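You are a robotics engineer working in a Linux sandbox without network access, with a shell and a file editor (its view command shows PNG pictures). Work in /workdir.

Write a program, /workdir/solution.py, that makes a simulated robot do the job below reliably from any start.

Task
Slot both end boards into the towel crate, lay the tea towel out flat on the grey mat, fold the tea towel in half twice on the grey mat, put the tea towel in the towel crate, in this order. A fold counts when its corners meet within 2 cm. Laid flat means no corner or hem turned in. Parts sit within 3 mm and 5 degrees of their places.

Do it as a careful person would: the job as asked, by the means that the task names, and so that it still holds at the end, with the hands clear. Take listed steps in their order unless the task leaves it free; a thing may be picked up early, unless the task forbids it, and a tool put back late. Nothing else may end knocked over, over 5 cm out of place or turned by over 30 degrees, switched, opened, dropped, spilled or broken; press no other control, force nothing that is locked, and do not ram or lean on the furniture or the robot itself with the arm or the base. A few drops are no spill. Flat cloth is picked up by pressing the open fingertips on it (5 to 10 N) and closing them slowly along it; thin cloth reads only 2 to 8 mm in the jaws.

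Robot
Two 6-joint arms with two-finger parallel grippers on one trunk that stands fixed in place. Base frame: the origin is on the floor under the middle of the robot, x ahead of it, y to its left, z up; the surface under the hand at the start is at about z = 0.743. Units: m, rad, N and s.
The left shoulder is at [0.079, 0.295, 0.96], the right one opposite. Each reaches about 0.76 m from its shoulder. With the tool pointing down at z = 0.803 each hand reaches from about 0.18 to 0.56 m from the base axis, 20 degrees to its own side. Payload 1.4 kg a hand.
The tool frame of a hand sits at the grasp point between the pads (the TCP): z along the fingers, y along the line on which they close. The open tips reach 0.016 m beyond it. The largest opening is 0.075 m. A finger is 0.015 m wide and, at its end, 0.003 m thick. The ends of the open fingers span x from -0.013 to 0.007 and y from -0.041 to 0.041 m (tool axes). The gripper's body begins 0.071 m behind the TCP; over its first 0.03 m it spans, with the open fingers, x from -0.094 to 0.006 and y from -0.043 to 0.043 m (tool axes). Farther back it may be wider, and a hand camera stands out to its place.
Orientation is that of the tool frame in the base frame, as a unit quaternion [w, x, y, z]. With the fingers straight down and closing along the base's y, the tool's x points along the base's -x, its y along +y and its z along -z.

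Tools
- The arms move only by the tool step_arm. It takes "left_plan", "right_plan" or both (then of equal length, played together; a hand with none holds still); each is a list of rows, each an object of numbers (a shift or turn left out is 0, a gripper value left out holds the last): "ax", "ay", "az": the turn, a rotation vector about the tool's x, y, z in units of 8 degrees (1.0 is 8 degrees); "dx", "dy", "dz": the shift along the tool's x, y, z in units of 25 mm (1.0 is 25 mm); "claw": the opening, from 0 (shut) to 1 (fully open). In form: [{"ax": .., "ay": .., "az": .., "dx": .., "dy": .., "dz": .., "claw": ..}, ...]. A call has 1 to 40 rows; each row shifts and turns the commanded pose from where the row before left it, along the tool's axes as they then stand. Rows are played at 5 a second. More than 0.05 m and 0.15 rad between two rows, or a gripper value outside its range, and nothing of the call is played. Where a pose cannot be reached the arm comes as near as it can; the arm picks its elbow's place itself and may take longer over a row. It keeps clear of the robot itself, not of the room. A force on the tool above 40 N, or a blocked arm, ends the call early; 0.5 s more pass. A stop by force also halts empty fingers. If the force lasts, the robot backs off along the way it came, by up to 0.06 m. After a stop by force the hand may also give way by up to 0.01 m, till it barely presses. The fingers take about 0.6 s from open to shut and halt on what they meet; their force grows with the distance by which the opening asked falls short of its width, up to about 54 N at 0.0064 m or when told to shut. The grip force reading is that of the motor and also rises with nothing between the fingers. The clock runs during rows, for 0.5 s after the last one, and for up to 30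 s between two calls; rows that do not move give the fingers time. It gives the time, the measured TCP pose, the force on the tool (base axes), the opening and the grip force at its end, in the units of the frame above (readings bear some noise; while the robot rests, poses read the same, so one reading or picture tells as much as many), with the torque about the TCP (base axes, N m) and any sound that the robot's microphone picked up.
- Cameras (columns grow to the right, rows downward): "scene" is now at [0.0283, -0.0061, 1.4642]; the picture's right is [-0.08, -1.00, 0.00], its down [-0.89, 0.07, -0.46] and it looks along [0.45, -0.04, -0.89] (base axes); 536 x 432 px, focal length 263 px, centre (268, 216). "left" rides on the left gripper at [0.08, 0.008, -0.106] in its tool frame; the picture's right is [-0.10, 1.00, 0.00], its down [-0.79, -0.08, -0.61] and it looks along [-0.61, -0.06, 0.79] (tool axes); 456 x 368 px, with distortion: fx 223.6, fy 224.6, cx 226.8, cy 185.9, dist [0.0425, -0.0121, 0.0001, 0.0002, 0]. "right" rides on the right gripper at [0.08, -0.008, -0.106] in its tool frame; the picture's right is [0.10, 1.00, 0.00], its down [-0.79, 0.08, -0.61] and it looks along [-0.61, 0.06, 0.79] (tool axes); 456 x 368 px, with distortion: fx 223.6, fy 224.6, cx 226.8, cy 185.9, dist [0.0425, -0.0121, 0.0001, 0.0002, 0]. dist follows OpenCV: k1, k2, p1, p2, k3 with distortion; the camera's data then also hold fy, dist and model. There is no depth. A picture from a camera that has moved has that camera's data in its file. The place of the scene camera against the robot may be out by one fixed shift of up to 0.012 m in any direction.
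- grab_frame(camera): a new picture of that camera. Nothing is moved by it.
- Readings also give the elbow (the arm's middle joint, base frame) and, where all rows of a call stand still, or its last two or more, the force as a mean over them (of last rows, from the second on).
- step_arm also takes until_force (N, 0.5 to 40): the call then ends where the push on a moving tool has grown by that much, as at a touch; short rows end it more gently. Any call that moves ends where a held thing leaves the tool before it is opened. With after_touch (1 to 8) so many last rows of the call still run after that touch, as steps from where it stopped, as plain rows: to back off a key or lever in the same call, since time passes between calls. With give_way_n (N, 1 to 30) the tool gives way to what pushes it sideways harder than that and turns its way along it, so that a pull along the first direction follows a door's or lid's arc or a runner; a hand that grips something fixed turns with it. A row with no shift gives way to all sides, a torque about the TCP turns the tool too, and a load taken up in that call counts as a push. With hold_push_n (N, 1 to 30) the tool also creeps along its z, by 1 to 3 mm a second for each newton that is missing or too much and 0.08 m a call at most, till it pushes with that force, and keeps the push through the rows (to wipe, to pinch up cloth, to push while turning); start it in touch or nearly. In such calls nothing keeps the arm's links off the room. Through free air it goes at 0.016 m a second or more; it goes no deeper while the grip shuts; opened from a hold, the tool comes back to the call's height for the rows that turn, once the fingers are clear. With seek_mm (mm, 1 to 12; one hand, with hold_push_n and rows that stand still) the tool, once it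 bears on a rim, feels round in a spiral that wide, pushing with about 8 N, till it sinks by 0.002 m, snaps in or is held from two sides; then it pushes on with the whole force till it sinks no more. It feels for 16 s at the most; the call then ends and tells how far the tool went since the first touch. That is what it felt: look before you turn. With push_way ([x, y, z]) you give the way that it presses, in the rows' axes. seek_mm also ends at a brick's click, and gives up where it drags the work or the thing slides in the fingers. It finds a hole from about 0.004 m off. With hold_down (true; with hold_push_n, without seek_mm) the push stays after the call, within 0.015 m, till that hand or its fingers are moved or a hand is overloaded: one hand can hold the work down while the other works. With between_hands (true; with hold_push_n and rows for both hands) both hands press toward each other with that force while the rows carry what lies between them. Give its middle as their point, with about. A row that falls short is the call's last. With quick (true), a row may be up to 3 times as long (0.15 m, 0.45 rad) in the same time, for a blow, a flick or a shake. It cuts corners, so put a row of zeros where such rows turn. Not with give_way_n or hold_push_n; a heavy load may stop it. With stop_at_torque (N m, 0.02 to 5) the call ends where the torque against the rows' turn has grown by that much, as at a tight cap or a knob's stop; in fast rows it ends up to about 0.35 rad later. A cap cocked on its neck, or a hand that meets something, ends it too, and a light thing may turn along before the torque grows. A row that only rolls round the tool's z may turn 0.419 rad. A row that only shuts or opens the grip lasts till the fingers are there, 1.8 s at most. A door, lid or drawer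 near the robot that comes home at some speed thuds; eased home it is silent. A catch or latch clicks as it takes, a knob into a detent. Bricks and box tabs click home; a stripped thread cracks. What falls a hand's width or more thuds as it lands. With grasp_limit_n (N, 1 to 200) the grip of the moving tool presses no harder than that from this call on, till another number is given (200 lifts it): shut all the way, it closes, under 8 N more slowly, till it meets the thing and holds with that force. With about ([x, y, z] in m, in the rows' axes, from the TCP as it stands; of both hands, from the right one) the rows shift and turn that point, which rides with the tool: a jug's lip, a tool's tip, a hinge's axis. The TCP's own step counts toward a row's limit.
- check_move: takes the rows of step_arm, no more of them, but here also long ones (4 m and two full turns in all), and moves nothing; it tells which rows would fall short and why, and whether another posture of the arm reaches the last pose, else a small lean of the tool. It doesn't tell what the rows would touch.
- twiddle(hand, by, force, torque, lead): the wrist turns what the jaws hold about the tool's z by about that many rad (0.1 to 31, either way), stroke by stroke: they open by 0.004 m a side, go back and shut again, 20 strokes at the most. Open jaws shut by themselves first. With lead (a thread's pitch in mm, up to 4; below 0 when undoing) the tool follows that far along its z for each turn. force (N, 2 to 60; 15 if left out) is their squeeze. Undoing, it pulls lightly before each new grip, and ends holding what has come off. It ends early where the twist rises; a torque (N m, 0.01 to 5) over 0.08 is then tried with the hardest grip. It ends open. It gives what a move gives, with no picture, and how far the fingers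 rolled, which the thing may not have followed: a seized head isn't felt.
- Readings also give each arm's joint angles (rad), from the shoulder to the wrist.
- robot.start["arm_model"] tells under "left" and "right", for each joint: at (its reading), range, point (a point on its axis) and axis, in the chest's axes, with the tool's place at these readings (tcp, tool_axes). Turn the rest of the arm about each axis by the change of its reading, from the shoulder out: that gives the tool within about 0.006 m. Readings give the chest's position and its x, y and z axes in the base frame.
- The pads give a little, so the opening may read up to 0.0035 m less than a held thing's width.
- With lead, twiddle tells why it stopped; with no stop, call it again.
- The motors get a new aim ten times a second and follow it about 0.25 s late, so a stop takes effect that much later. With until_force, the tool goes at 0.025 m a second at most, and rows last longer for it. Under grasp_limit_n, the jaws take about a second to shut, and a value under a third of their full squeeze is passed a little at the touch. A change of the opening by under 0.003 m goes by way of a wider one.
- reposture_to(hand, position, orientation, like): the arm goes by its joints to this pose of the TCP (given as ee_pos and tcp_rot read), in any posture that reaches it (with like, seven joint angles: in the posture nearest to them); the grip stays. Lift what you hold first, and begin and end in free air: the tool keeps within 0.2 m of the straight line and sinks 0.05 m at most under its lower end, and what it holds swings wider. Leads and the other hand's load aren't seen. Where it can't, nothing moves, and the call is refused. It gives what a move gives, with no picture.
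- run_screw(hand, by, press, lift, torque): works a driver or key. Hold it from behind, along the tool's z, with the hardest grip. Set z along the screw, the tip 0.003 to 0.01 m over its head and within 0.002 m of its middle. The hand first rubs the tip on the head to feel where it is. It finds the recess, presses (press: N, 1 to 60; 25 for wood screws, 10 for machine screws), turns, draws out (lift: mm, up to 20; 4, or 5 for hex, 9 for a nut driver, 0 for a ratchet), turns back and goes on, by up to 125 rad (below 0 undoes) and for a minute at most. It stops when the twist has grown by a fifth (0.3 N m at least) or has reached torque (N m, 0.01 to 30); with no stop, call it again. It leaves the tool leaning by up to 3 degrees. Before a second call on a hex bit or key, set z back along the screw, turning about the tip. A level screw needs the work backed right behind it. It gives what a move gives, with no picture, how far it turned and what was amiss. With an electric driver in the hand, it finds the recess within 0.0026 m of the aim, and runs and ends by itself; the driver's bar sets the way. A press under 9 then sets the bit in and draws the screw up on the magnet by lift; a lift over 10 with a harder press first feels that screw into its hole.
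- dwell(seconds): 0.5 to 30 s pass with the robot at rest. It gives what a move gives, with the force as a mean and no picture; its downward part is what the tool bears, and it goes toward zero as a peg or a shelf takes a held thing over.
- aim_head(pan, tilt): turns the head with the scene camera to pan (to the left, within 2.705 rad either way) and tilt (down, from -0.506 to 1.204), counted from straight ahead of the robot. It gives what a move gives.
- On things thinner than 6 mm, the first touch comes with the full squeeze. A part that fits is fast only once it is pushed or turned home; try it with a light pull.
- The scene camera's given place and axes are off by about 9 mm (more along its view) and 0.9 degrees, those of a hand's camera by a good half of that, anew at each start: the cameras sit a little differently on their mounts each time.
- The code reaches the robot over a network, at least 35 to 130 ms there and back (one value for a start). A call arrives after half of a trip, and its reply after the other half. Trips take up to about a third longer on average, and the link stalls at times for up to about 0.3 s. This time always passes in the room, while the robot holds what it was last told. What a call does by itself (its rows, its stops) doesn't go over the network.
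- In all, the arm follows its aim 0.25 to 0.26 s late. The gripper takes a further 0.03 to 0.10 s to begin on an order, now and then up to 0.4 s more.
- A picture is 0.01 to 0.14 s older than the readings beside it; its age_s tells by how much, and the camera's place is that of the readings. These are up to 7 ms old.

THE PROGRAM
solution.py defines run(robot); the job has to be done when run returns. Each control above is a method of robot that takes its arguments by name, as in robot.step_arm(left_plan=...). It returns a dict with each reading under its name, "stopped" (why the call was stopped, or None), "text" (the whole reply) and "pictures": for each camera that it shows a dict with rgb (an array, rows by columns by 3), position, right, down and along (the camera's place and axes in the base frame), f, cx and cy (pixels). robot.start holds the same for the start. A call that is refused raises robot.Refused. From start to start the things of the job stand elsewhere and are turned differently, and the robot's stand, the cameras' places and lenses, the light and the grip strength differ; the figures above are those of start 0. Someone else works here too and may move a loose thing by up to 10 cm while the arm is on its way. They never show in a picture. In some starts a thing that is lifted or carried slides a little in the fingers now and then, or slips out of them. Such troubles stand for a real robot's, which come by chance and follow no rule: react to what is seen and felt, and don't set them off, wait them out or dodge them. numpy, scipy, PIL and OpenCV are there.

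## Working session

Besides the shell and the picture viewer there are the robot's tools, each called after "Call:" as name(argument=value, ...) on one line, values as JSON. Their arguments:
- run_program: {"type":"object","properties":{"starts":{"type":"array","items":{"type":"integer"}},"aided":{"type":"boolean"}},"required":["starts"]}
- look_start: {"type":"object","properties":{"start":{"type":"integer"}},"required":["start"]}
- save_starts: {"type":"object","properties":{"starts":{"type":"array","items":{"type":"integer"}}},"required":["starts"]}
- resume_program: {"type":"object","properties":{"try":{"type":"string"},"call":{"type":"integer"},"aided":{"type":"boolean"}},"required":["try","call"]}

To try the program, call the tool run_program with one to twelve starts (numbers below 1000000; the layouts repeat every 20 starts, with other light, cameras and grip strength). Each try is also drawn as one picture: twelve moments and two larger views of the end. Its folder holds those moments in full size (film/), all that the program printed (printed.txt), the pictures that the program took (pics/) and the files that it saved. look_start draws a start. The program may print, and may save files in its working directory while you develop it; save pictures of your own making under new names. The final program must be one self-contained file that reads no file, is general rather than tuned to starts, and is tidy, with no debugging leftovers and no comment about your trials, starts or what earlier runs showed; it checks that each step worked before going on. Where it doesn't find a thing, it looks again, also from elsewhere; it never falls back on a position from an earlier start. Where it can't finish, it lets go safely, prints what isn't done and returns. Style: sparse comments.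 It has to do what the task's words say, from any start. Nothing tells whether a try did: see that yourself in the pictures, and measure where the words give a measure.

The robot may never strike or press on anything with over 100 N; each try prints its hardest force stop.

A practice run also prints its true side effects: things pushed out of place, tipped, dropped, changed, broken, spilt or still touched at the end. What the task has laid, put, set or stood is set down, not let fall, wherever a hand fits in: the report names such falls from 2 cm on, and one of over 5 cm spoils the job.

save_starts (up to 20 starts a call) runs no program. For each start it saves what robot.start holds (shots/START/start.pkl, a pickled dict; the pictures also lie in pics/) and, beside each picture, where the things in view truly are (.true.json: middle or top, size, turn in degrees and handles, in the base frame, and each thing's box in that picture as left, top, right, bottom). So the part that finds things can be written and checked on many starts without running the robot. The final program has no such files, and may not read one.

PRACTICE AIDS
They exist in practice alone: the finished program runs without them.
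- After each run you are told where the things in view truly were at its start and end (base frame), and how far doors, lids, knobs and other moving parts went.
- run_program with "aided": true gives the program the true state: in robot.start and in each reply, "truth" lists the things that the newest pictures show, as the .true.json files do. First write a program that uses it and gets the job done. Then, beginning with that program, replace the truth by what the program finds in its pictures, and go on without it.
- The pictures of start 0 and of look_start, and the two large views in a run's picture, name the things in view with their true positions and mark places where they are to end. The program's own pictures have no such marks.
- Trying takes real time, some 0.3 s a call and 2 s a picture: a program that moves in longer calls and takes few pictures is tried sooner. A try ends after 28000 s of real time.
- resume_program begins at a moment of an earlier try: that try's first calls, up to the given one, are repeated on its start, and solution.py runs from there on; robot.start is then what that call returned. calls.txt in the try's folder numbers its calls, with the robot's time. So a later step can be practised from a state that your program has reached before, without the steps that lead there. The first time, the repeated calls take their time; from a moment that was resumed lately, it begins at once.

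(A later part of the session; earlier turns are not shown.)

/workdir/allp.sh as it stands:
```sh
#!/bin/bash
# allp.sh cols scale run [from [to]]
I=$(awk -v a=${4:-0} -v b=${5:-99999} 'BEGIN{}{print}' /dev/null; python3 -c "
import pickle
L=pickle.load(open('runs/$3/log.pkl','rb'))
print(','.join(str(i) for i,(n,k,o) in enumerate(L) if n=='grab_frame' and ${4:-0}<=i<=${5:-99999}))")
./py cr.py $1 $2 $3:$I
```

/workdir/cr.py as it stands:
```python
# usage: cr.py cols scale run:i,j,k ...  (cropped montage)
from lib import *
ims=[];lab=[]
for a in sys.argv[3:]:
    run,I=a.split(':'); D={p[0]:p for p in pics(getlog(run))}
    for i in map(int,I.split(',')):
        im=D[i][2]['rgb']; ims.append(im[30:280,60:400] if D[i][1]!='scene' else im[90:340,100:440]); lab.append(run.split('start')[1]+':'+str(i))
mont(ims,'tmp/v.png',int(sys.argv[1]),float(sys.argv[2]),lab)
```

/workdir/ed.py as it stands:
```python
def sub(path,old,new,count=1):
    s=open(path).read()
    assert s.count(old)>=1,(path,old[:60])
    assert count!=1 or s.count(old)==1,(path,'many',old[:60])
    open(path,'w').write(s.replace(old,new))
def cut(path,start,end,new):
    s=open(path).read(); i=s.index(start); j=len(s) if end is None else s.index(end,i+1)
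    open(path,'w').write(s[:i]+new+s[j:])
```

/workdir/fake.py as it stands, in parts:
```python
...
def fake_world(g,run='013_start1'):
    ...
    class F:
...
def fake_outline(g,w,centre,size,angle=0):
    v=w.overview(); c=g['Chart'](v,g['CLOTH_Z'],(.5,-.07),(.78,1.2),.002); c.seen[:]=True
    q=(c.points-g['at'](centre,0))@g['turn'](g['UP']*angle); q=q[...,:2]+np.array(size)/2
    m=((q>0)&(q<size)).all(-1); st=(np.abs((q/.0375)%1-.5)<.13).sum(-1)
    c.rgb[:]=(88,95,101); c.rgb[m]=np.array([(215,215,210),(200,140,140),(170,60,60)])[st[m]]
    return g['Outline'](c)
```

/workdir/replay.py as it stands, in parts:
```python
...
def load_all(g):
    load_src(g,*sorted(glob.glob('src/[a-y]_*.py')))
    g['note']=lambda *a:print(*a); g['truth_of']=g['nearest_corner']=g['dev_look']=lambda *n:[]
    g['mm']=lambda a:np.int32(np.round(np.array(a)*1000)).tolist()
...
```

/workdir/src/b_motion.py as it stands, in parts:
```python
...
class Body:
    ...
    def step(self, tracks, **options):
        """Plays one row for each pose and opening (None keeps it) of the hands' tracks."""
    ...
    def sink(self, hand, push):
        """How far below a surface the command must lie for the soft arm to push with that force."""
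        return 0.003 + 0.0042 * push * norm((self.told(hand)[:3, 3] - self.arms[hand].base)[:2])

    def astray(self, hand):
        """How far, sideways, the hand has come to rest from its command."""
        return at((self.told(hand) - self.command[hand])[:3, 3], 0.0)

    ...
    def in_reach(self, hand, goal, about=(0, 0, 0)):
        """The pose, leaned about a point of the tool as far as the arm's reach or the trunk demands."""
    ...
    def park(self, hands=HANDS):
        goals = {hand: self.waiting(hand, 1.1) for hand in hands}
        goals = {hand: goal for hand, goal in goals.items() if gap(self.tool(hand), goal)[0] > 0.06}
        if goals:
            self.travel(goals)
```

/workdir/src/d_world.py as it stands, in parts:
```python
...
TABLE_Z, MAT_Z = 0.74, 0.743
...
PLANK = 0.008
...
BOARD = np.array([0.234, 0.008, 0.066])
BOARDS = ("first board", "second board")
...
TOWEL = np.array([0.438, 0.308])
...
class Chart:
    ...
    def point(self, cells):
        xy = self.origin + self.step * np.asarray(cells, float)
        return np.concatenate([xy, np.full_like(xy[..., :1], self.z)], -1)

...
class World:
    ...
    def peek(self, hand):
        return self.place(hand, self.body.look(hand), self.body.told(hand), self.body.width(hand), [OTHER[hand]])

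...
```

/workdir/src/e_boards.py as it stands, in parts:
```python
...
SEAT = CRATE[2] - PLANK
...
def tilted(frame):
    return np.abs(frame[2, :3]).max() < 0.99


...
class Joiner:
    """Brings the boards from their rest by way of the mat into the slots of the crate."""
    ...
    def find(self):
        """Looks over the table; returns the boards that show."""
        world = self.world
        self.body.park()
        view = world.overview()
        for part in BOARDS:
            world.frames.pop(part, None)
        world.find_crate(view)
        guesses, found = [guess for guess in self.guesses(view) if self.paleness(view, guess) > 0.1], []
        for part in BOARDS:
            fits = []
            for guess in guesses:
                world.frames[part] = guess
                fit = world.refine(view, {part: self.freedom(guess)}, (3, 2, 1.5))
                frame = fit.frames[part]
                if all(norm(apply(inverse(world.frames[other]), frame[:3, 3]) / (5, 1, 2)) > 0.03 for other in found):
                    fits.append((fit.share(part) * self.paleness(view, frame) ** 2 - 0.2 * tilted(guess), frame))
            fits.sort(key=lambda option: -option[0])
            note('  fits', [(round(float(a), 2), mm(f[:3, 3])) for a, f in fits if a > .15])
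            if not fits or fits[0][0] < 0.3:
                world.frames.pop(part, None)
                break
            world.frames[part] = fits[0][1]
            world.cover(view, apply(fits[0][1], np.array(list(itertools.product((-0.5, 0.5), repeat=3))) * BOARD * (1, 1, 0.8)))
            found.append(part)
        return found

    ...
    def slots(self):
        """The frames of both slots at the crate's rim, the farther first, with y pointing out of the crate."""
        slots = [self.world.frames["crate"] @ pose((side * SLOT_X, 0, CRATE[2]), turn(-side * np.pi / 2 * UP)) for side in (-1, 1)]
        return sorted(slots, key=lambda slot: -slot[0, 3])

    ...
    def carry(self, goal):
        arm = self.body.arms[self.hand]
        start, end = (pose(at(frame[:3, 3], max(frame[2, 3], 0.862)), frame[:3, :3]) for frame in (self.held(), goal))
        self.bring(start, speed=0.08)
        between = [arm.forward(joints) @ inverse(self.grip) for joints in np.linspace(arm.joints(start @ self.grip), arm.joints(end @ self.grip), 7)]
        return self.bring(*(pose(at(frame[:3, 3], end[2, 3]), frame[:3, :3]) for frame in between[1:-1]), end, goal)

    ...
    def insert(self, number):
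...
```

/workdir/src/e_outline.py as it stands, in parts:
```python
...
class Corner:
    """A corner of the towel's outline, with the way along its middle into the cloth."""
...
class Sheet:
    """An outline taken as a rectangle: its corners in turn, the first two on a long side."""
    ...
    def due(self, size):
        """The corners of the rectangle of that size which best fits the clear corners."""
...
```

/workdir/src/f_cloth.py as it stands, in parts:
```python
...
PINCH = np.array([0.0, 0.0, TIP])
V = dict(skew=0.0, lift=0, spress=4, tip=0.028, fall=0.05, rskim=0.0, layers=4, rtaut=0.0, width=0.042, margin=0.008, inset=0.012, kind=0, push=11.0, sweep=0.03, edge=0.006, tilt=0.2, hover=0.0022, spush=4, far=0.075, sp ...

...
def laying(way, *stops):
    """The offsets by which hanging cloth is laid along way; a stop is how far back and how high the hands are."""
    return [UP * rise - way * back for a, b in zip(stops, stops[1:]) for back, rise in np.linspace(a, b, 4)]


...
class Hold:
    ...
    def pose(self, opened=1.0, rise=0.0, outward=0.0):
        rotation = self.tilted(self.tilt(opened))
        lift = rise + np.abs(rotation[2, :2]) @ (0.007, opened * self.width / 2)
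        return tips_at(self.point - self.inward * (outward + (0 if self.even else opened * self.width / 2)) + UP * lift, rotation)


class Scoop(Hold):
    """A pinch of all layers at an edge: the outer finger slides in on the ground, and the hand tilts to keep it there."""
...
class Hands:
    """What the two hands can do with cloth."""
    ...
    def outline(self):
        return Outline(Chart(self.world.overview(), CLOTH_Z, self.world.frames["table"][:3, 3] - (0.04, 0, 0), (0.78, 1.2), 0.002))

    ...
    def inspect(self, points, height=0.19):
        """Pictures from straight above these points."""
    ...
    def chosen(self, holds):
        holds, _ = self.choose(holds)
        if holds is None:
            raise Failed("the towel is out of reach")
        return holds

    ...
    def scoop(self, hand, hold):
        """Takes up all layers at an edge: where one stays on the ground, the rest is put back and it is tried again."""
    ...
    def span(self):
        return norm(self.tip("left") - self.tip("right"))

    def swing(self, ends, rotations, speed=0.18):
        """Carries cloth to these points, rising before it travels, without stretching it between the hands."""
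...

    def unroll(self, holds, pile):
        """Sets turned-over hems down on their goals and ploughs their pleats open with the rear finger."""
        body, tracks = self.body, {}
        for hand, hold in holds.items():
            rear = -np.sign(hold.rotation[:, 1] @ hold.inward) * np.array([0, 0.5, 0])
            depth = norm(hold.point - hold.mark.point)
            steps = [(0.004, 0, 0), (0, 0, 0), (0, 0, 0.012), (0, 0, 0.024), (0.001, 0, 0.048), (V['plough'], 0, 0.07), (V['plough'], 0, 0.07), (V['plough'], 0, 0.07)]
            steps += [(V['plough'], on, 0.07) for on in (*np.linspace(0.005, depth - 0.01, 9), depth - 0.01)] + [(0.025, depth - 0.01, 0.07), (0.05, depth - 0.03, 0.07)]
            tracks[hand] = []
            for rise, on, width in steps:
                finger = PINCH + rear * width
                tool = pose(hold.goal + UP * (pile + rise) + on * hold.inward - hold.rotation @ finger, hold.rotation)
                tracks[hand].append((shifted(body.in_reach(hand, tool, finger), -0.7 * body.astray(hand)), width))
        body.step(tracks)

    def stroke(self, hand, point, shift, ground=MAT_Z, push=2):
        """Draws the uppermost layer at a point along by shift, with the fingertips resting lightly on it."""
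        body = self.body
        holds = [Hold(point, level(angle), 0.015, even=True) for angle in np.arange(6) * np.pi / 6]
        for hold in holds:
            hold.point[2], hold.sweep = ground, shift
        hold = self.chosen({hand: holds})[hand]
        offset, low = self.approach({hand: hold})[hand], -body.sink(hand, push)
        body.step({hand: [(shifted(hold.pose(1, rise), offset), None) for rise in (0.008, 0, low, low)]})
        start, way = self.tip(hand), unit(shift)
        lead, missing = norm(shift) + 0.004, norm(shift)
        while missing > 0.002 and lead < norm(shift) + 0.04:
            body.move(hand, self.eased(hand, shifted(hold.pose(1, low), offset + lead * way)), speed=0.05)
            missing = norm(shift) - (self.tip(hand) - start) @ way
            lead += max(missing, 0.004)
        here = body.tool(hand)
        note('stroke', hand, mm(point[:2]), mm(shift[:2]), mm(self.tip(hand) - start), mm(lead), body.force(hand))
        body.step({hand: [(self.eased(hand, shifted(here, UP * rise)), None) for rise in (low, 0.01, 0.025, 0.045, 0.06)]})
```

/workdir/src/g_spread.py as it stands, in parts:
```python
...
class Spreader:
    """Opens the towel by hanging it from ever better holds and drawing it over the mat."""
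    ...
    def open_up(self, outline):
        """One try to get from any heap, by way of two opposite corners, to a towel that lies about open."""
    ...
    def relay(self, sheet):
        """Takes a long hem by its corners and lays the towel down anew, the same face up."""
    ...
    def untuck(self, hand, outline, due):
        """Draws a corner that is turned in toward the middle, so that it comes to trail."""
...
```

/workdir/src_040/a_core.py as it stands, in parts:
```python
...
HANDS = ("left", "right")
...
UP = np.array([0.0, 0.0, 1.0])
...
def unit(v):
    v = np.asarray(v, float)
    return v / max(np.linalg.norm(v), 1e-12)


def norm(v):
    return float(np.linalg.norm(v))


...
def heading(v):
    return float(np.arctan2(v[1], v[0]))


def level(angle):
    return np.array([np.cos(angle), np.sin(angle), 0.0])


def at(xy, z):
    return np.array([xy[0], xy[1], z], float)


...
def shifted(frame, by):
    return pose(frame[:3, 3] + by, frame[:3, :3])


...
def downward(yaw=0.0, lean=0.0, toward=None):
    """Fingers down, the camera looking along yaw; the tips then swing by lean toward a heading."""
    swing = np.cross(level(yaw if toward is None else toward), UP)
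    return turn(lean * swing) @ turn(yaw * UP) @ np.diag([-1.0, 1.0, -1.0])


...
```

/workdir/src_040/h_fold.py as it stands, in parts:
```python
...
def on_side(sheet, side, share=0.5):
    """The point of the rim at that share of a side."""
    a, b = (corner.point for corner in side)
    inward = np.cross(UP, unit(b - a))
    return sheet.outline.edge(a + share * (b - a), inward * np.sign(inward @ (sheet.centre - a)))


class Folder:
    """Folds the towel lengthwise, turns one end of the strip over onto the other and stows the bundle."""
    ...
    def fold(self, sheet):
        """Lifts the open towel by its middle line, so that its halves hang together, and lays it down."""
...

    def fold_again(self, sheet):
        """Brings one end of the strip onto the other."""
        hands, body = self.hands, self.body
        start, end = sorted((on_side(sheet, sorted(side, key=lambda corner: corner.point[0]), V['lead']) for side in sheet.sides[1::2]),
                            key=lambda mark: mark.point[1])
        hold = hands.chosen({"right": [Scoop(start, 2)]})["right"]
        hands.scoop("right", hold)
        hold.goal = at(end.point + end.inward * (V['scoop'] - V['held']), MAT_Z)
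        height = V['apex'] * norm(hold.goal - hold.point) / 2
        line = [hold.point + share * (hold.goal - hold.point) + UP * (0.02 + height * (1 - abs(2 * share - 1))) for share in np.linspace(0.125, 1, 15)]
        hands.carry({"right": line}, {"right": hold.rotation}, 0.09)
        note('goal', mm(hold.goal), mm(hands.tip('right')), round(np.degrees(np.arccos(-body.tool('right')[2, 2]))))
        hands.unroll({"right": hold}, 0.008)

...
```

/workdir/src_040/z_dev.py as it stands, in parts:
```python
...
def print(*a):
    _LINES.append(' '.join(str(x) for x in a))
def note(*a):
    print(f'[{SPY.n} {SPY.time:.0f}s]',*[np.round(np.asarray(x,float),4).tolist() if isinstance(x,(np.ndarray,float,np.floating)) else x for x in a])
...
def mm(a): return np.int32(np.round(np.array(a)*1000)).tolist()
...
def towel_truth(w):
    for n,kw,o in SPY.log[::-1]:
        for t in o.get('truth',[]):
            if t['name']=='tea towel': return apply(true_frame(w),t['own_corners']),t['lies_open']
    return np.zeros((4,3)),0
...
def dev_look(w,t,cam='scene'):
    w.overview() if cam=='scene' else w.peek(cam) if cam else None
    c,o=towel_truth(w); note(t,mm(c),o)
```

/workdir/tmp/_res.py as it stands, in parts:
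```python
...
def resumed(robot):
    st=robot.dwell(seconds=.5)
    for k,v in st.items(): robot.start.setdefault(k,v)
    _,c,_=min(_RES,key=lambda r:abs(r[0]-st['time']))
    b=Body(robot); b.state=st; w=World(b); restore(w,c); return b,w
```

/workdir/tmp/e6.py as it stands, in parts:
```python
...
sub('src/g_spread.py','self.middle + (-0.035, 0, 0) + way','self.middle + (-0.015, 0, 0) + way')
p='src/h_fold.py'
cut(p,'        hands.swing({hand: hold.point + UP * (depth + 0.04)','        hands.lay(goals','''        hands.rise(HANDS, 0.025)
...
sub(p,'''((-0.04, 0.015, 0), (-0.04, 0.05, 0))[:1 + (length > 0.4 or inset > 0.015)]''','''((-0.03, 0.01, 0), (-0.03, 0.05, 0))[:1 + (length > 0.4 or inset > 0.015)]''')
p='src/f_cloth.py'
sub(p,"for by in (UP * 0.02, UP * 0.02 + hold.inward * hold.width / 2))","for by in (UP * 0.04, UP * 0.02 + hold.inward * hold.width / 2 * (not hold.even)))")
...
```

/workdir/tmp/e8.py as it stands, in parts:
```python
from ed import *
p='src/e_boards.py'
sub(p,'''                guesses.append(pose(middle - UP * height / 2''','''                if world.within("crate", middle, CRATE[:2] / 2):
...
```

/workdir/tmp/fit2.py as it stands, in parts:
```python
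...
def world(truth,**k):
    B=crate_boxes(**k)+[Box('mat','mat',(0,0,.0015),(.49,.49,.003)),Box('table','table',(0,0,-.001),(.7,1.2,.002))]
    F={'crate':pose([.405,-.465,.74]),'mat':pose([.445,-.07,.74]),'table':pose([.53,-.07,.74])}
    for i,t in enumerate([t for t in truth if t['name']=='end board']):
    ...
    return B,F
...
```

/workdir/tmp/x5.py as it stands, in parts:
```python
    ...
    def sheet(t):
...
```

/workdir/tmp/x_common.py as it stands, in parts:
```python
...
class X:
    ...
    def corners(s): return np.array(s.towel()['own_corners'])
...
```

```bash
cd /workdir; cat > tmp/e.py <<'E'
from ed import *
sub('src/e_boards.py',"- 0.2 * tilted(guess), frame))","- 0.1 * tilted(guess) - 0.2 * (guess[2, 3] > 0.8), frame))")
sub('src/f_cloth.py',"""            steps += [(V['plough'], on, 0.07) for on in (*np.linspace(0.005, depth - 0.01, 9), depth - 0.01)] + [(0.025, depth - 0.01, 0.07), (0.05, depth - 0.03, 0.07)]""",
"""            steps += [(V['plough'], on, 0.07 - 0.6 * on) for on in (*np.linspace(0.005, depth - 0.01, 9), depth - 0.01)] + [(0.025, depth - 0.01, 0.04), (0.05, depth - 0.03, 0.04)]""")
s=open('src/h_fold.py').read()
s+='''
    def stow_b(self, sheet):
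        """Hangs the bundle from its open end, which keeps the corners together, and draws it over the far board into the crate."""
        hands, crate = self.hands, self.world.frames["crate"]
        end = max((on_side(sheet, sorted(side, key=lambda corner: corner.point[0]), V['near']) for side in sheet.sides[1::2]), key=lambda mark: mark.point[1])
        hold, depth = Scoop(end, V['layers']), TOWEL[0] / 2 - 0.055
        hold.sides = (1,)
        hold = hands.chosen({"right": [hold]})["right"]
        hands.scoop("right", hold)
        dev_look(self.world, 'scooped', None)
        way = -crate[:3, 0] * np.sign(crate[0, 0])
        goal = Scoop(Corner(np.zeros(3), way, 0), 4)
        goal.point = goal.mark.point + way * V['scoop']
        goal.goal, goal.rotation = at(crate[:3, 3] + way * 0.035, TABLE_Z + PLANK), downward(heading(way) + np.pi / 2)
        hands.swing({"right": hold.point + UP * (depth + 0.1) + hold.inward * depth / 3}, {"right": hold.rotation}, 0.12)
        hands.swing({"right": at(crate[:3, 3], MAT_Z + depth + 0.13)}, {"right": goal.rotation}, 0.15)
        line = laying(way, (0.25, 0.28), (0.24, 0.22), (0.17, 0.2), (0.06, 0.11), (-0.01, 0.04), (0, 0.02))
        hands.swing({"right": goal.goal + line[0] + UP * 0.02}, {"right": goal.rotation})
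        dev_look(self.world, 'hanging')
        hands.carry({"right": goal.goal + line}, {"right": goal.rotation}, 0.12)
        dev_look(self.world, 'laid', 'right')
        hands.unroll({"right": goal}, 0.008)
'''
open('src/h_fold.py','w').write(s)
sub('src/f_cloth.py',"V = dict(","V = dict(near=0.6, ")
E
python3 -c "import sys;sys.path.insert(0,'.');exec(open('tmp/e.py').read())"
cat > tmp/t4.py <<'E'
from fake import *
load_all(globals()); note=lambda *a:print('   ',*a) if a[0] in('goal','relay') else None
for run in sys.argv[1:]:
  L,b,w,goto,R=fake_world(globals(),run); t=time.time(); m=w.frames['mat'][:3,3]; print('=====',run,m)
  J=Joiner(w)
  for p,s in zip(BOARDS,J.slots()): w.frames[p]=shifted(s,UP*(BOARD[2]/2-SEAT))
  H=Hands(w); S=Spreader(H); F=Folder(H); H.aim=lambda *a:None; H.tauten=lambda *a:H.span() if a else .38
  fo=lambda c,*a:fake_outline(globals(),w,m[:2]+c,*a)
  H.close_up=lambda *a:fo((0,.5),(.1,.1))
  g=H.gather
  def gather(h,hold): print('    lean',round(np.degrees(np.arccos(-hold.rotation[2,2]))),hold.sides,mm(hold.point)); g(h,hold)
  H.gather=gather
  def tr(name,f):
    print(name); b.park()
    try: return f()
    except Failed as e: print('   FAILED',e)
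  o=H.outline(); Q=[fo((0,.22),(.1,.3),.5),fo((-.02,.02),(.22,.3))]; H.outline=lambda:Q.pop(0)
  tr('open',lambda:S.open_up(o))
  sh=Sheet(fo((.02,.01),(.3,.44))); tr('relay',lambda:S.relay(sh))
  sh=Sheet(fo((-.015,.005),(.3,.44),0.02)); tr('away',lambda:S.relay(sh))
  for d in sh.due(TOWEL):
    h=HANDS[int(d.point[1]<sh.centre[1])]
    for V['lift'] in (0,1): tr('untuck %s'%mm(d.point),lambda:S.untuck(h,sh.outline,d))
    tr('insp',lambda:H.inspect({h:d.point+.06*d.inward})); tr('draw',lambda:H.stroke(h,d.point+.08*d.inward,-.06*d.inward))
  tr('1',lambda:F.fold(sh)); c=np.array((-.045,-.005)); a=.33
  s2=Sheet(fo(c,(.15,.44),a)); far=sorted(sorted(s2.corners,key=lambda k:-k.point@level(a))[:2],key=lambda k:-k.point[1])
  def fix(h,k,z,e=0): H.inspect({h:k.point},.19+e); H.stroke(h,k.point+.04*k.inward,-.01*k.inward,z)
  for h,k in zip(HANDS,far): tr('fix',lambda:fix(h,k,.746))
  tr('2',lambda:F.fold_again(s2)); tr('fix',lambda:fix('left',far[0],.749))
  s3=Sheet(fo(c+level(a+np.pi/2)[:2]*.11,(.15,.22),a))
  tr('stow',lambda:F.stow_b(s3))
  tr('fix',lambda:fix('right',Corner(w.frames['crate'][:3,3]+(-.085,-.075,0),level(.8),1),.754,.04))
  print(R.rows/5,time.time()-t)
E
./py tmp/t4.py 040_start12 040_start17 | tr '\n' '|'; cat fake.py | head -50
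```

```text
===== 040_start12 [ 0.4635 -0.0705  0.74  ]|open|relay|    relay False|away|    relay True|untuck [291, 149, 745]|untuck [291, 149, 745]|insp|draw|untuck [299, -289, 745]|untuck [299, -289, 745]|insp|draw|untuck [607, -282, 745]|untuck [607, -282, 745]|insp|draw|untuck [599, 156, 745]|untuck [599, 156, 745]|insp|draw|1|fix|fix|2|    lean 0 (-1,) [478, -222, 743]|    goal [373, 84, 743] [373, 84, 763] 2|fix|stow|    lean 15 (1,) [381, 78, 743]|fix|496.2 14.327389478683472|===== 040_start17 [ 0.453  -0.0705  0.74  ]|open|relay|    relay False|away|    relay True|untuck [279, 149, 745]|untuck [279, 149, 745]|insp|draw|untuck [290, -289, 745]|untuck [290, -289, 745]|insp|draw|untuck [598, -282, 745]|untuck [598, -282, 745]|insp|draw|untuck [587, 156, 745]|untuck [587, 156, 745]|insp|draw|1|fix|fix|  tight follow travel right [ 0.544 -0.286  0.793] [ 0.427  0.246 -0.002]|2|    lean 0 (-1,) [468, -222, 743]|    goal [363, 84, 743] [363, 84, 763] 2|fix|stow|    lean 15 (1,) [371, 79, 743]|fix|492.0 14.142783880233765|# kinematic stand-in for the robot, to catch crashes before a run
from replay import *
def fake_world(g,run='013_start1'):
    L,b,w,goto=rebuild(g,run); pose,turn,Rot=g['pose'],g['turn'],g['Rotation']
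    goto(3,False); b.command={h:b.told(h) for h in g['HANDS']}; w.survey(); del b.park
    class F:
        class Refused(Exception): pass
        rows=0; held=.002
        def step_arm(s,**kw):
            st=dict(b.state); st['stopped']=None; TT={}; said=0
            assert len({len(v) for k,v in kw.items() if 'plan' in k})==1
            for h in g['HANDS']:
                T=b.told(h); TT[h]=[T]
                for r in kw.get(h+'_plan',[]):
                    d=np.array([r.get(k,0) for k in('dx','dy','dz')])*.025; a=np.radians(8)*np.array([r.get(k,0) for k in('ax','ay','az')])
                    assert np.linalg.norm(d)<.05*(1+2*('quick' in kw)) and np.linalg.norm(a)<.15*(1+2*('quick' in kw)),(d,a)
                    T=T@pose(d,turn(a)); TT[h].append(T)
                    if 'claw' in r: st[h+'_grip_width']=max(r['claw']*.075,s.held); st[h+'_grip_force']=50*(r['claw']==0)
                    A=b.arms[h]; wd=st[h+'_grip_width']; e=(A.room(T),A.off_trunk(T,wd),w.off_things(b.drift[h].true(T),wd) if s.held<.005 else 1)
                    if (e[0]<.02 or min(e)<0) and said<2: said+=1; print('  tight',sys._getframe(3).f_code.co_name,sys._getframe(4).f_code.co_name,h,T[:3,3].round(3),np.round(e,3))
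                x,y,z,ww=Rot.from_matrix(T[:3,:3]).as_quat(); st[h+'_tcp_rot']=[ww,x,y,z]; st[h+'_ee_pos']=T[:3,3].tolist()
            B=[np.array([b.arms[h].balls(T,0.02) for T in TT[h]]) for h in g['HANDS']]
            if g['apart'](*B).min()<.01: print('  arms close',*[sys._getframe(k).f_code.co_name for k in (4,5,6)],g['apart'](*B).min().round(3))
            s.rows+=max(map(len,TT.values()))+3
            return st
        def grab_frame(s,camera): return [o for n,kw,o in L if n=='grab_frame' and kw['camera']==camera][0]
    b.robot=F()
    return L,b,w,goto,b.robot
def fake_outline(g,w,centre,size,angle=0):
    v=w.overview(); c=g['Chart'](v,g['CLOTH_Z'],(.5,-.07),(.78,1.2),.002); c.seen[:]=True
    q=(c.points-g['at'](centre,0))@g['turn'](g['UP']*angle); q=q[...,:2]+np.array(size)/2
    m=((q>0)&(q<size)).all(-1); st=(np.abs((q/.0375)%1-.5)<.13).sum(-1)
    c.rgb[:]=(88,95,101); c.rgb[m]=np.array([(215,215,210),(200,140,140),(170,60,60)])[st[m]]
    return g['Outline'](c)
```

```bash
cd /workdir; cat > tmp/x9.py <<'E'

def run(robot):
    import os
    b,w=resumed(robot); H=Hands(w); F=Folder(H); rng=np.random.default_rng(list(os.urandom(4))); pick=lambda *a:float(rng.choice(a))
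    T=lambda:towel_truth(w)[0]
    def sheet(t):
        b.park(); sh=Sheet(H.outline()); c=towel_truth(w)[0]; u=unit(sh.corners[1].point-sh.corners[0].point); v=np.cross(UP,u); m=c.mean(0)-sh.centre
        print('!',SPY.n,t,'%.2f'%sh.share,mm(sh.lengths.T.ravel()),mm((c-c.mean(0))@np.array([u*np.sign(u@m),v*np.sign(v@m),UP]).T),'spread',mm(max(norm((p-q)[:2]) for p in c for q in c))); return sh
    def fix(sh,hand,top,others,ground):
        c=T(); H.inspect({hand:c[top]+.025*unit(sh.centre-c[top])},.19+.04*(ground>.75)); shift=at(c[others].mean(0)-c[top],0)
        if .007<norm(shift)<.045:
            k=min(sh.corners,key=lambda k:norm(k.point-c[top]))
            H.stroke(hand,at(c[top],MAT_Z)+.04*k.inward,shift,ground); H.inspect({hand:c[top]+.025*unit(sh.centre-c[top])},.19+.04*(ground>.75)); note('moved',mm(T()-c))
    sh=sheet('start')
    if sh.share>.5:
        c=T(); L,R=sorted(([0,1],[2,3]),key=lambda p:-c[p[0],1]); (lb,lt),(rb,rt)=(sorted(p,key=lambda i:c[i,0]) for p in (L,R)); print('! order from top',rb,rt,lt,lb)
        F.fold(sh); sh=sheet('FOLD1')
        fix(sh,'left',lt,[lb],.746); fix(sh,'right',rt,[rb],.746); sh=sheet('FIX1')
        F.fold_again(sh); sh=sheet('FOLD2')
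        fix(sh,'left',rb,[lb,lt,rt],.749); sh=sheet('FIX2')
    F.stow_b(sh); w.peek('right'); sh=sheet('STOWED'); c=T(); H.inspect({'right':c.mean(0)+.025*unit(sh.centre-c.mean(0))},.23)
E
./mkres tmp/x9.py 018_start1:257
```

```text
(no output)
```

Call:
resume_program(try="018_start1", call=257, aided=true)

```text
start 1: the program ran to its end; ended at 668 s after 95 calls; force stops 0; side effects: none; picture: runs/041_start1/film.png
truly, at the start (base frame, m): end board middle [0.223, 0.329, 0.778], turned -82.0 degrees; end board middle [0.273, 0.336, 0.778], turned -82.0 degrees; tea towel middle [0.498, 0.309, 0.759], its own corners [[0.451, 0.386, 0.741], [0.403, 0.274, 0.741], [0.595, 0.3, 0.741], [0.554, 0.376, 0.741]], 24% lying open; grey mat top [0.445, -0.07, 0.743], turned -90.0 degrees; towel crate top [0.405, -0.465, 0.748], turned -90.0 degrees; board rest middle [0.248, 0.332, 0.75], turned -82.0 degrees
truly, at the end (base frame, m): end board middle [0.234, -0.469, 0.781], turned 90.0 degrees; end board middle [0.564, -0.473, 0.781], turned -90.0 degrees; tea towel middle [0.41, -0.447, 0.753], its own corners [[0.315, -0.511, 0.765], [0.316, -0.52, 0.764], [0.291, -0.513, 0.753], [0.305, -0.515, 0.753]], 25% lying open; grey mat top [0.445, -0.07, 0.743], turned -90.0 degrees; towel crate top [0.4, -0.47, 0.748], turned -91.0 degrees; towel crate middle [0.4, -0.47, 0.77], turned -91.0 degrees; board rest middle [0.247, 0.332, 0.75], turned -82.0 degrees
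! 2 start 1.03 [433, 439, 307, 310] [[-215, -155, -3], [-219, 153, 0], [216, 154, 0], [217, -153, 3]] spread 533
! order from top 3 2 1 0
! 19 FOLD1 0.51 [421, 444, 155, 151] [[221, -3, 6], [212, -4, 1], [-221, -2, -4], [-212, 10, -4]] spread 442
! 42 FIX1 0.51 [426, 434, 155, 157] [[-218, -1, 5], [-212, 0, 3], [215, 0, -3], [214, 1, -5]] spread 433
! 58 FOLD2 0.26 [205, 226, 174, 153] [[3, 1, -1], [-3, 1, -3], [8, -3, 1], [-8, 1, 4]] spread 17
! 71 FIX2 0.26 [197, 227, 176, 153] [[0, 1, -2], [-6, 2, -3], [10, -3, 2], [-4, 0, 3]] spread 16
! 93 STOWED 0.27 [244, 225, 170, 140] [[-8, -5, 6], [-10, 4, 5], [16, 0, -6], [2, 0, -6]] spread 26
wall 309 cpu 6
```

```bash
cd /workdir; grep -v gather runs/041_start1/out.txt | grep -v '^!' | cut -c1-200; ./allp.sh 4 1 041_start1 59 96
```

```text
[7 507s] pinch {'left': ([469, 152], -10, 0.045, 0.0, 'c0:111', 0.0023), 'right': ([388, -246], 169, 0.045, 0.0, 'c2:101', 0.0029)}
[12 511s] taut 0.0162 0.4059
[14 514s] hanging [[555, 211, 780], [548, 199, 780], [682, -209, 792], [674, -197, 779]] 0.14
[27 540s] stroke left [361, 107] [-2, 9] [1, 9, 1] 28 [0.9, -3.0, 3.9]
[30 546s] moved [[0, 0, 0], [1, 4, 3], [1, 3, 1], [0, 0, 0]]
[37 559s] stroke right [491, -237] [7, 10] [7, 12, 0] 24 [-3.8, -1.4, 2.8]
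[40 565s] moved [[0, 0, 0], [0, 0, 0], [7, 10, 1], [1, 1, 0]]
[54 583s] scooped 420 0
[55 588s] goal [334, 82, 743] [330, 82, 764] 1
[66 613s] stroke left [366, 106] [-5, 10] [-2, 9, 0] 30 [1.3, -1.9, 2.6]
[69 619s] moved [[0, 0, -1], [0, 0, 0], [-2, 4, 1], [-3, 6, -1]]
[83 644s] scooped 421 0
[83 644s] scooped [[357, 107, 789], [376, 118, 777], [371, 123, 792], [390, 103, 807]] 0.22
[87 654s] hanging [[618, -486, 1066], [624, -511, 1059], [622, -507, 1076], [592, -509, 1068]] 0.08
[89 658s] laid [[379, -482, 785], [374, -511, 768], [388, -508, 779], [358, -513, 795]] 0.19
```

View /workdir/tmp/v.png

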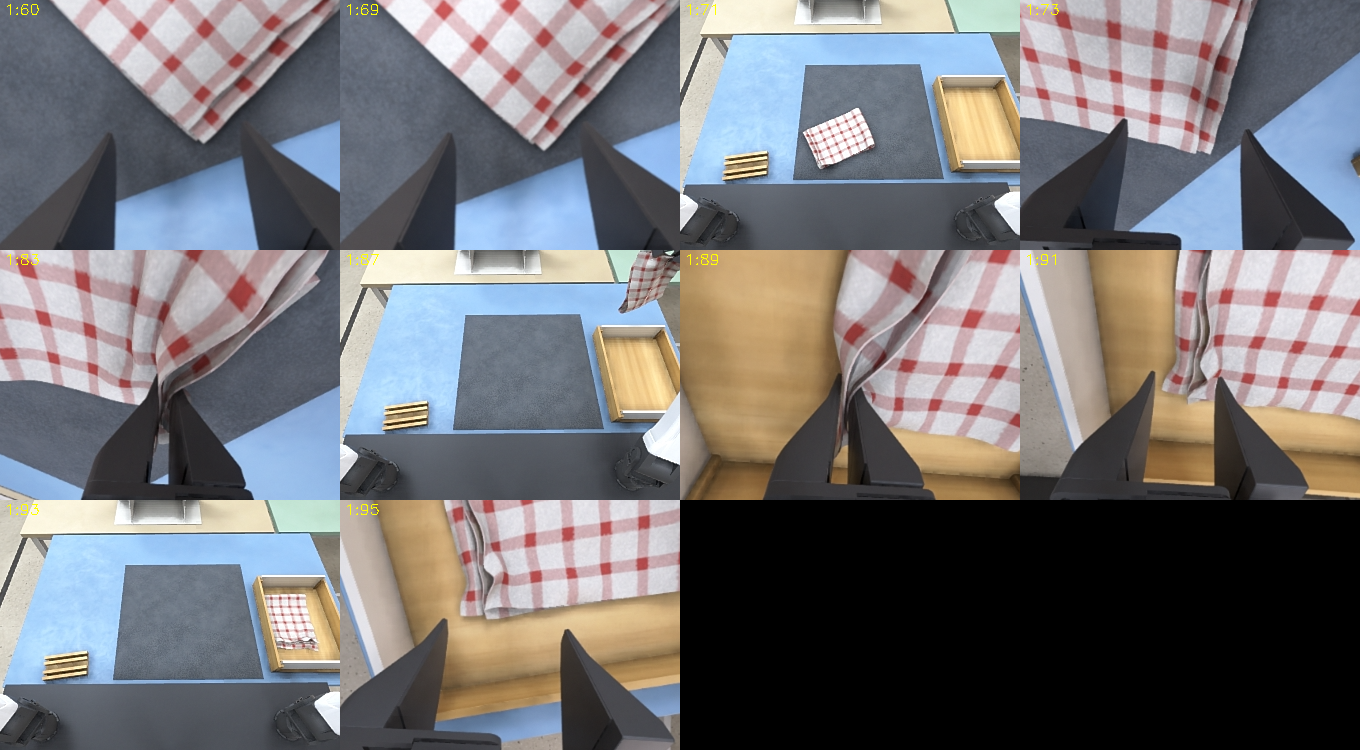

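```bash
cd /workdir; cat tc.py; ./py tc.py 3 1.1 041_start1:69,91,95
```

```text
from replay import *
load_all(globals()); note=lambda *a:None
def true_frame(w):
    m=w.frames['mat']; h=heading(m[:3,0]); return m@pose([0,0,0],turn(UP*(wrap(h,np.pi/2)-h)))@pose([-.445,.07,-.74])
ims=[];lab=[]
for a in sys.argv[3:]:
    run,I=a.split(':'); L,b,w,goto=rebuild(globals(),run)
    for i in map(int,I.split(',')):
        while L[i][0]!='grab_frame': i-=1
        v=goto(i); im=v.rgb.copy()
        t=[t for t in L[i][2].get('truth',[]) if t['name']=='tea towel']
        if t:
            for c in apply(true_frame(w),t[0]['own_corners']): cv2.circle(im,tuple(np.int32(v.project(c).clip(-99,999))),3,(0,255,0),1)
        ims.append(im if im.shape[1]==456 else cv2.resize(im[60:336,140:482],(456,368))); lab.append(run.split('start')[1]+':'+str(i))
mont(ims,'tmp/v.png',int(sys.argv[1]),float(sys.argv[2]),lab)
```

View /workdir/tmp/v.png

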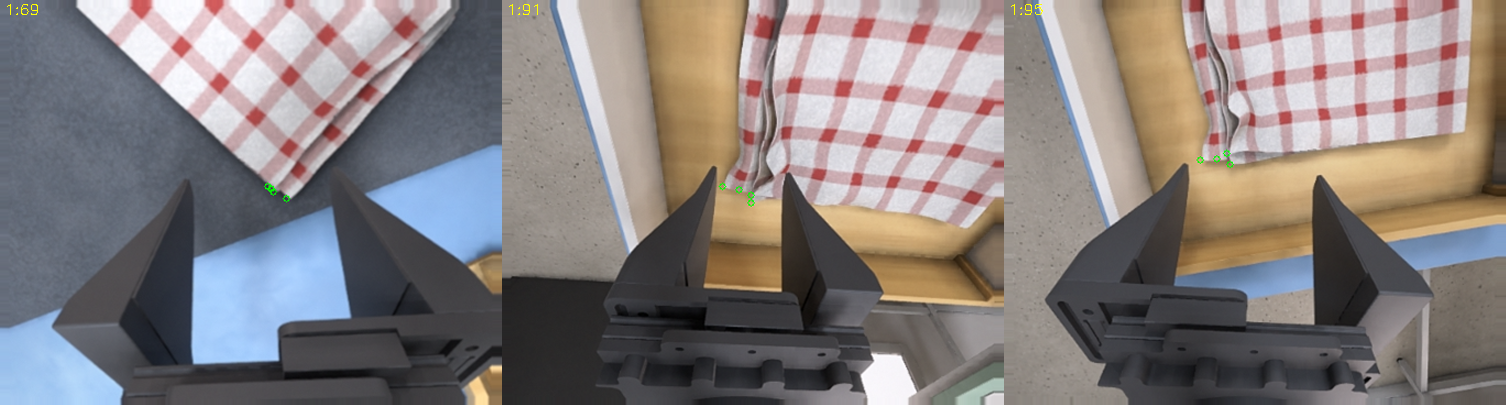

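```bash
cd /workdir; cat > tmp/e.py <<'E'
from ed import *
cut('src/f_cloth.py',"    def unroll(","    def stroke(",'''    def unroll(self, hand, rotation, hem, corner, pile):
        """Sets turned-over hems down, ploughs their pleat open with the rear finger and pats them flat, there and at the corner."""
        body, way = self.body, -hem.inward
        rear = -np.sign(rotation[:, 1] @ way) * np.array([0, 0.5, 0])
        back, clear, low = V['scoop'] - V['held'], pile + V['plough'], -body.sink(hand, V['pat'])
        steps = [(hem.point, back, pile + rise, width) for rise, width in
                 ((0.004, 0), (0, 0), (0, 0.012), (0, 0.024), (0.001, 0.048), *[(V['plough'], 0.07)] * 3)]
        steps += [(hem.point, short, clear, 0.036 + 0.6 * short) for short in np.linspace(back - 0.005, 0.005, 9)]
        aside = corner + 0.016 * unit(hem.point - corner)
        for place, approach in ((hem.point, ()), (aside, ((0.04, 0.035), (0.04, clear), (0.025, clear), (0.012, clear)))):
            steps += [(place, short, rise, 0.036) for short, rise in (*approach, (0.005, clear), (0.003, low), (0.003, low), (0.003, clear), (0.01, 0.035))]
        track = []
        for place, short, rise, width in (*steps, (aside, 0.03, 0.065, 0.036)):
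            finger = PINCH + rear * width
            tool = pose(place + UP * rise - short * way - rotation @ finger, rotation)
            track.append((shifted(body.in_reach(hand, tool, finger), -0.7 * body.astray(hand)), width))
        body.step({hand: track})

''')
sub('src/f_cloth.py',"V = dict(","V = dict(pat=2, ")
cut('src/h_fold.py',"    def fold_again(",None,'''    def ends(self, sheet, share):
        """A point on each end of a folded towel, the right end first, each with the corner on the side of the hems."""
        sides = [sorted(side, key=lambda corner: corner.point[0]) for side in sheet.sides[1::2]]
        return sorted(((on_side(sheet, side, share), side[1].point) for side in sides), key=lambda end: end[1][1])

    def fold_again(self, sheet):
        """Brings one end of the strip onto the other."""
        hands = self.hands
        (start, _), (end, corner) = self.ends(sheet, V['lead'])
        hold = hands.chosen({"right": [Scoop(start, 2)]})["right"]
        hands.scoop("right", hold)
        way = at(end.point + end.inward * (V['scoop'] - V['held']), MAT_Z) - hold.point
        line = [hold.point + share * way + UP * (0.02 + V['apex'] * norm(way) * min(share, 1 - share)) for share in np.linspace(0.125, 1, 15)]
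        hands.carry({"right": line}, {"right": hold.rotation}, 0.09)
        hands.unroll("right", hold.rotation, Corner(at(end.point, MAT_Z), -hold.inward, 0), at(corner, MAT_Z), 0.008)

    def stow(self, sheet):
        """Hangs the bundle from its open end, which keeps the corners together, and draws it over the far board into the crate."""
        hands, crate = self.hands, self.world.frames["crate"]
        end, corner = self.ends(sheet, V['near'])[1]
        hold, depth = Scoop(end, V['layers']), TOWEL[0] / 2 - 0.055
        hold.sides = (1,)
        hold = hands.chosen({"right": [hold]})["right"]
        hands.scoop("right", hold)
        way = -crate[:3, 0] * np.sign(crate[0, 0])
        hem, rotation = Corner(at(crate[:3, 3] + way * 0.089, TABLE_Z + PLANK), -way, 0), downward(heading(way) + np.pi / 2)
        line = hem.point + laying(way, (0.305, 0.28), (0.295, 0.22), (0.225, 0.2), (0.115, 0.11), (0.045, 0.04), (0.055, 0.02))
        hands.swing({"right": hold.point + UP * (depth + 0.1) + hold.inward * depth / 3}, {"right": hold.rotation}, 0.12)
        hands.swing({"right": at(crate[:3, 3], MAT_Z + depth + 0.13)}, {"right": rotation}, 0.15)
        hands.swing({"right": line[0] + UP * 0.02}, {"right": rotation})
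        hands.carry({"right": line}, {"right": rotation}, 0.12)
        hands.unroll("right", rotation, hem, hem.point + np.cross(UP, way) * norm(corner - end.point), 0.008)
''')
sub('tmp/x9.py','stow_b','stow'); sub('tmp/t4.py','stow_b','stow')
E
python3 -c "import sys;sys.path.insert(0,'.');exec(open('tmp/e.py').read())"; ./py tmp/t4.py 040_start12 | tr '\n' '|' | tail -c 500;  ./mkres tmp/x9.py 018_start1:257
```

```text
===== 040_start12 [ 0.4635 -0.0705  0.74  ]|open|relay|    relay False|away|    relay True|untuck [291, 149, 745]|untuck [291, 149, 745]|insp|draw|untuck [299, -289, 745]|untuck [299, -289, 745]|insp|draw|untuck [607, -282, 745]|untuck [607, -282, 745]|insp|draw|untuck [599, 156, 745]|untuck [599, 156, 745]|insp|draw|1|fix|fix|2|    lean 0 (-1,) [478, -222, 743]|fix|stow|    lean 15 (1,) [381, 78, 743]|fix|501.2 16.64092445373535|
```

Call:
resume_program(try="018_start1", call=257, aided=true)

```text
start 1: the program ran to its end; ended at 673 s after 94 calls; force stops 0; side effects: none; picture: runs/042_start1/film.png
truly, at the start (base frame, m): end board middle [0.223, 0.329, 0.778], turned -82.0 degrees; end board middle [0.273, 0.336, 0.778], turned -82.0 degrees; tea towel middle [0.498, 0.309, 0.759], its own corners [[0.451, 0.386, 0.741], [0.403, 0.274, 0.741], [0.595, 0.3, 0.741], [0.554, 0.376, 0.741]], 24% lying open; grey mat top [0.445, -0.07, 0.743], turned -90.0 degrees; towel crate top [0.405, -0.465, 0.748], turned -90.0 degrees; board rest middle [0.248, 0.332, 0.75], turned -82.0 degrees
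truly, at the end (base frame, m): end board middle [0.234, -0.469, 0.781], turned 90.0 degrees; end board middle [0.564, -0.473, 0.781], turned -90.0 degrees; tea towel middle [0.424, -0.452, 0.752], its own corners [[0.321, -0.521, 0.755], [0.316, -0.521, 0.754], [0.315, -0.523, 0.75], [0.317, -0.513, 0.749]], 26% lying open; grey mat top [0.445, -0.07, 0.743], turned -90.0 degrees; towel crate top [0.4, -0.47, 0.748], turned -91.0 degrees; towel crate middle [0.4, -0.47, 0.77], turned -91.0 degrees; board rest middle [0.247, 0.332, 0.75], turned -82.0 degrees
! 2 start 1.03 [432, 439, 307, 310] [[-215, -155, -3], [-219, 154, 0], [216, 154, 0], [217, -153, 3]] spread 533
! order from top 3 2 1 0
! 20 FOLD1 0.52 [432, 437, 160, 153] [[217, 0, 4], [216, -9, 2], [-217, 9, -2], [-216, 0, -5]] spread 435
! 43 FIX1 0.52 [430, 435, 159, 158] [[218, 1, 4], [216, -2, 4], [-217, 2, -2], [-217, -2, -4]] spread 435
! 59 FOLD2 0.26 [213, 223, 165, 158] [[5, 1, -2], [3, 1, -1], [4, 2, 1], [-12, -4, 3]] spread 18
! 72 FIX2 0.26 [216, 221, 167, 159] [[2, 0, -2], [3, 1, 0], [4, 2, 2], [-9, -3, 1]] spread 14
! 92 STOWED 0.28 [234, 230, 169, 151] [[-4, 1, 3], [1, 2, 2], [2, 4, -2], [1, -6, -3]] spread 10
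wall 309 cpu 7
```

```bash
cd /workdir; grep -E "stroke|moved" runs/042_start1/out.txt; ./py tc.py 3 1.0 042_start1:22,33,61,70,92,94
```

```text
[28 543s] stroke left [357, 117] [8, 4] [8, 6, 0] 26 [-3.8, -0.5, 5.5]
[31 549s] moved [[0, 1, -1], [6, 3, 1], [0, 0, 0], [0, 0, 0]]
[38 561s] stroke right [503, -229] [-8, -2] [-6, -2, 0] 24 [4.5, 0.9, 1.9]
[41 567s] moved [[0, 0, 0], [0, -1, 0], [-4, -1, -1], [0, 0, 0]]
[67 622s] stroke left [369, 105] [-2, 17] [2, 19, 1] 40 [1.8, -3.7, 3.7]
[70 628s] moved [[1, 10, 0], [0, 13, 1], [0, 13, 1], [-1, 16, -2]]
```

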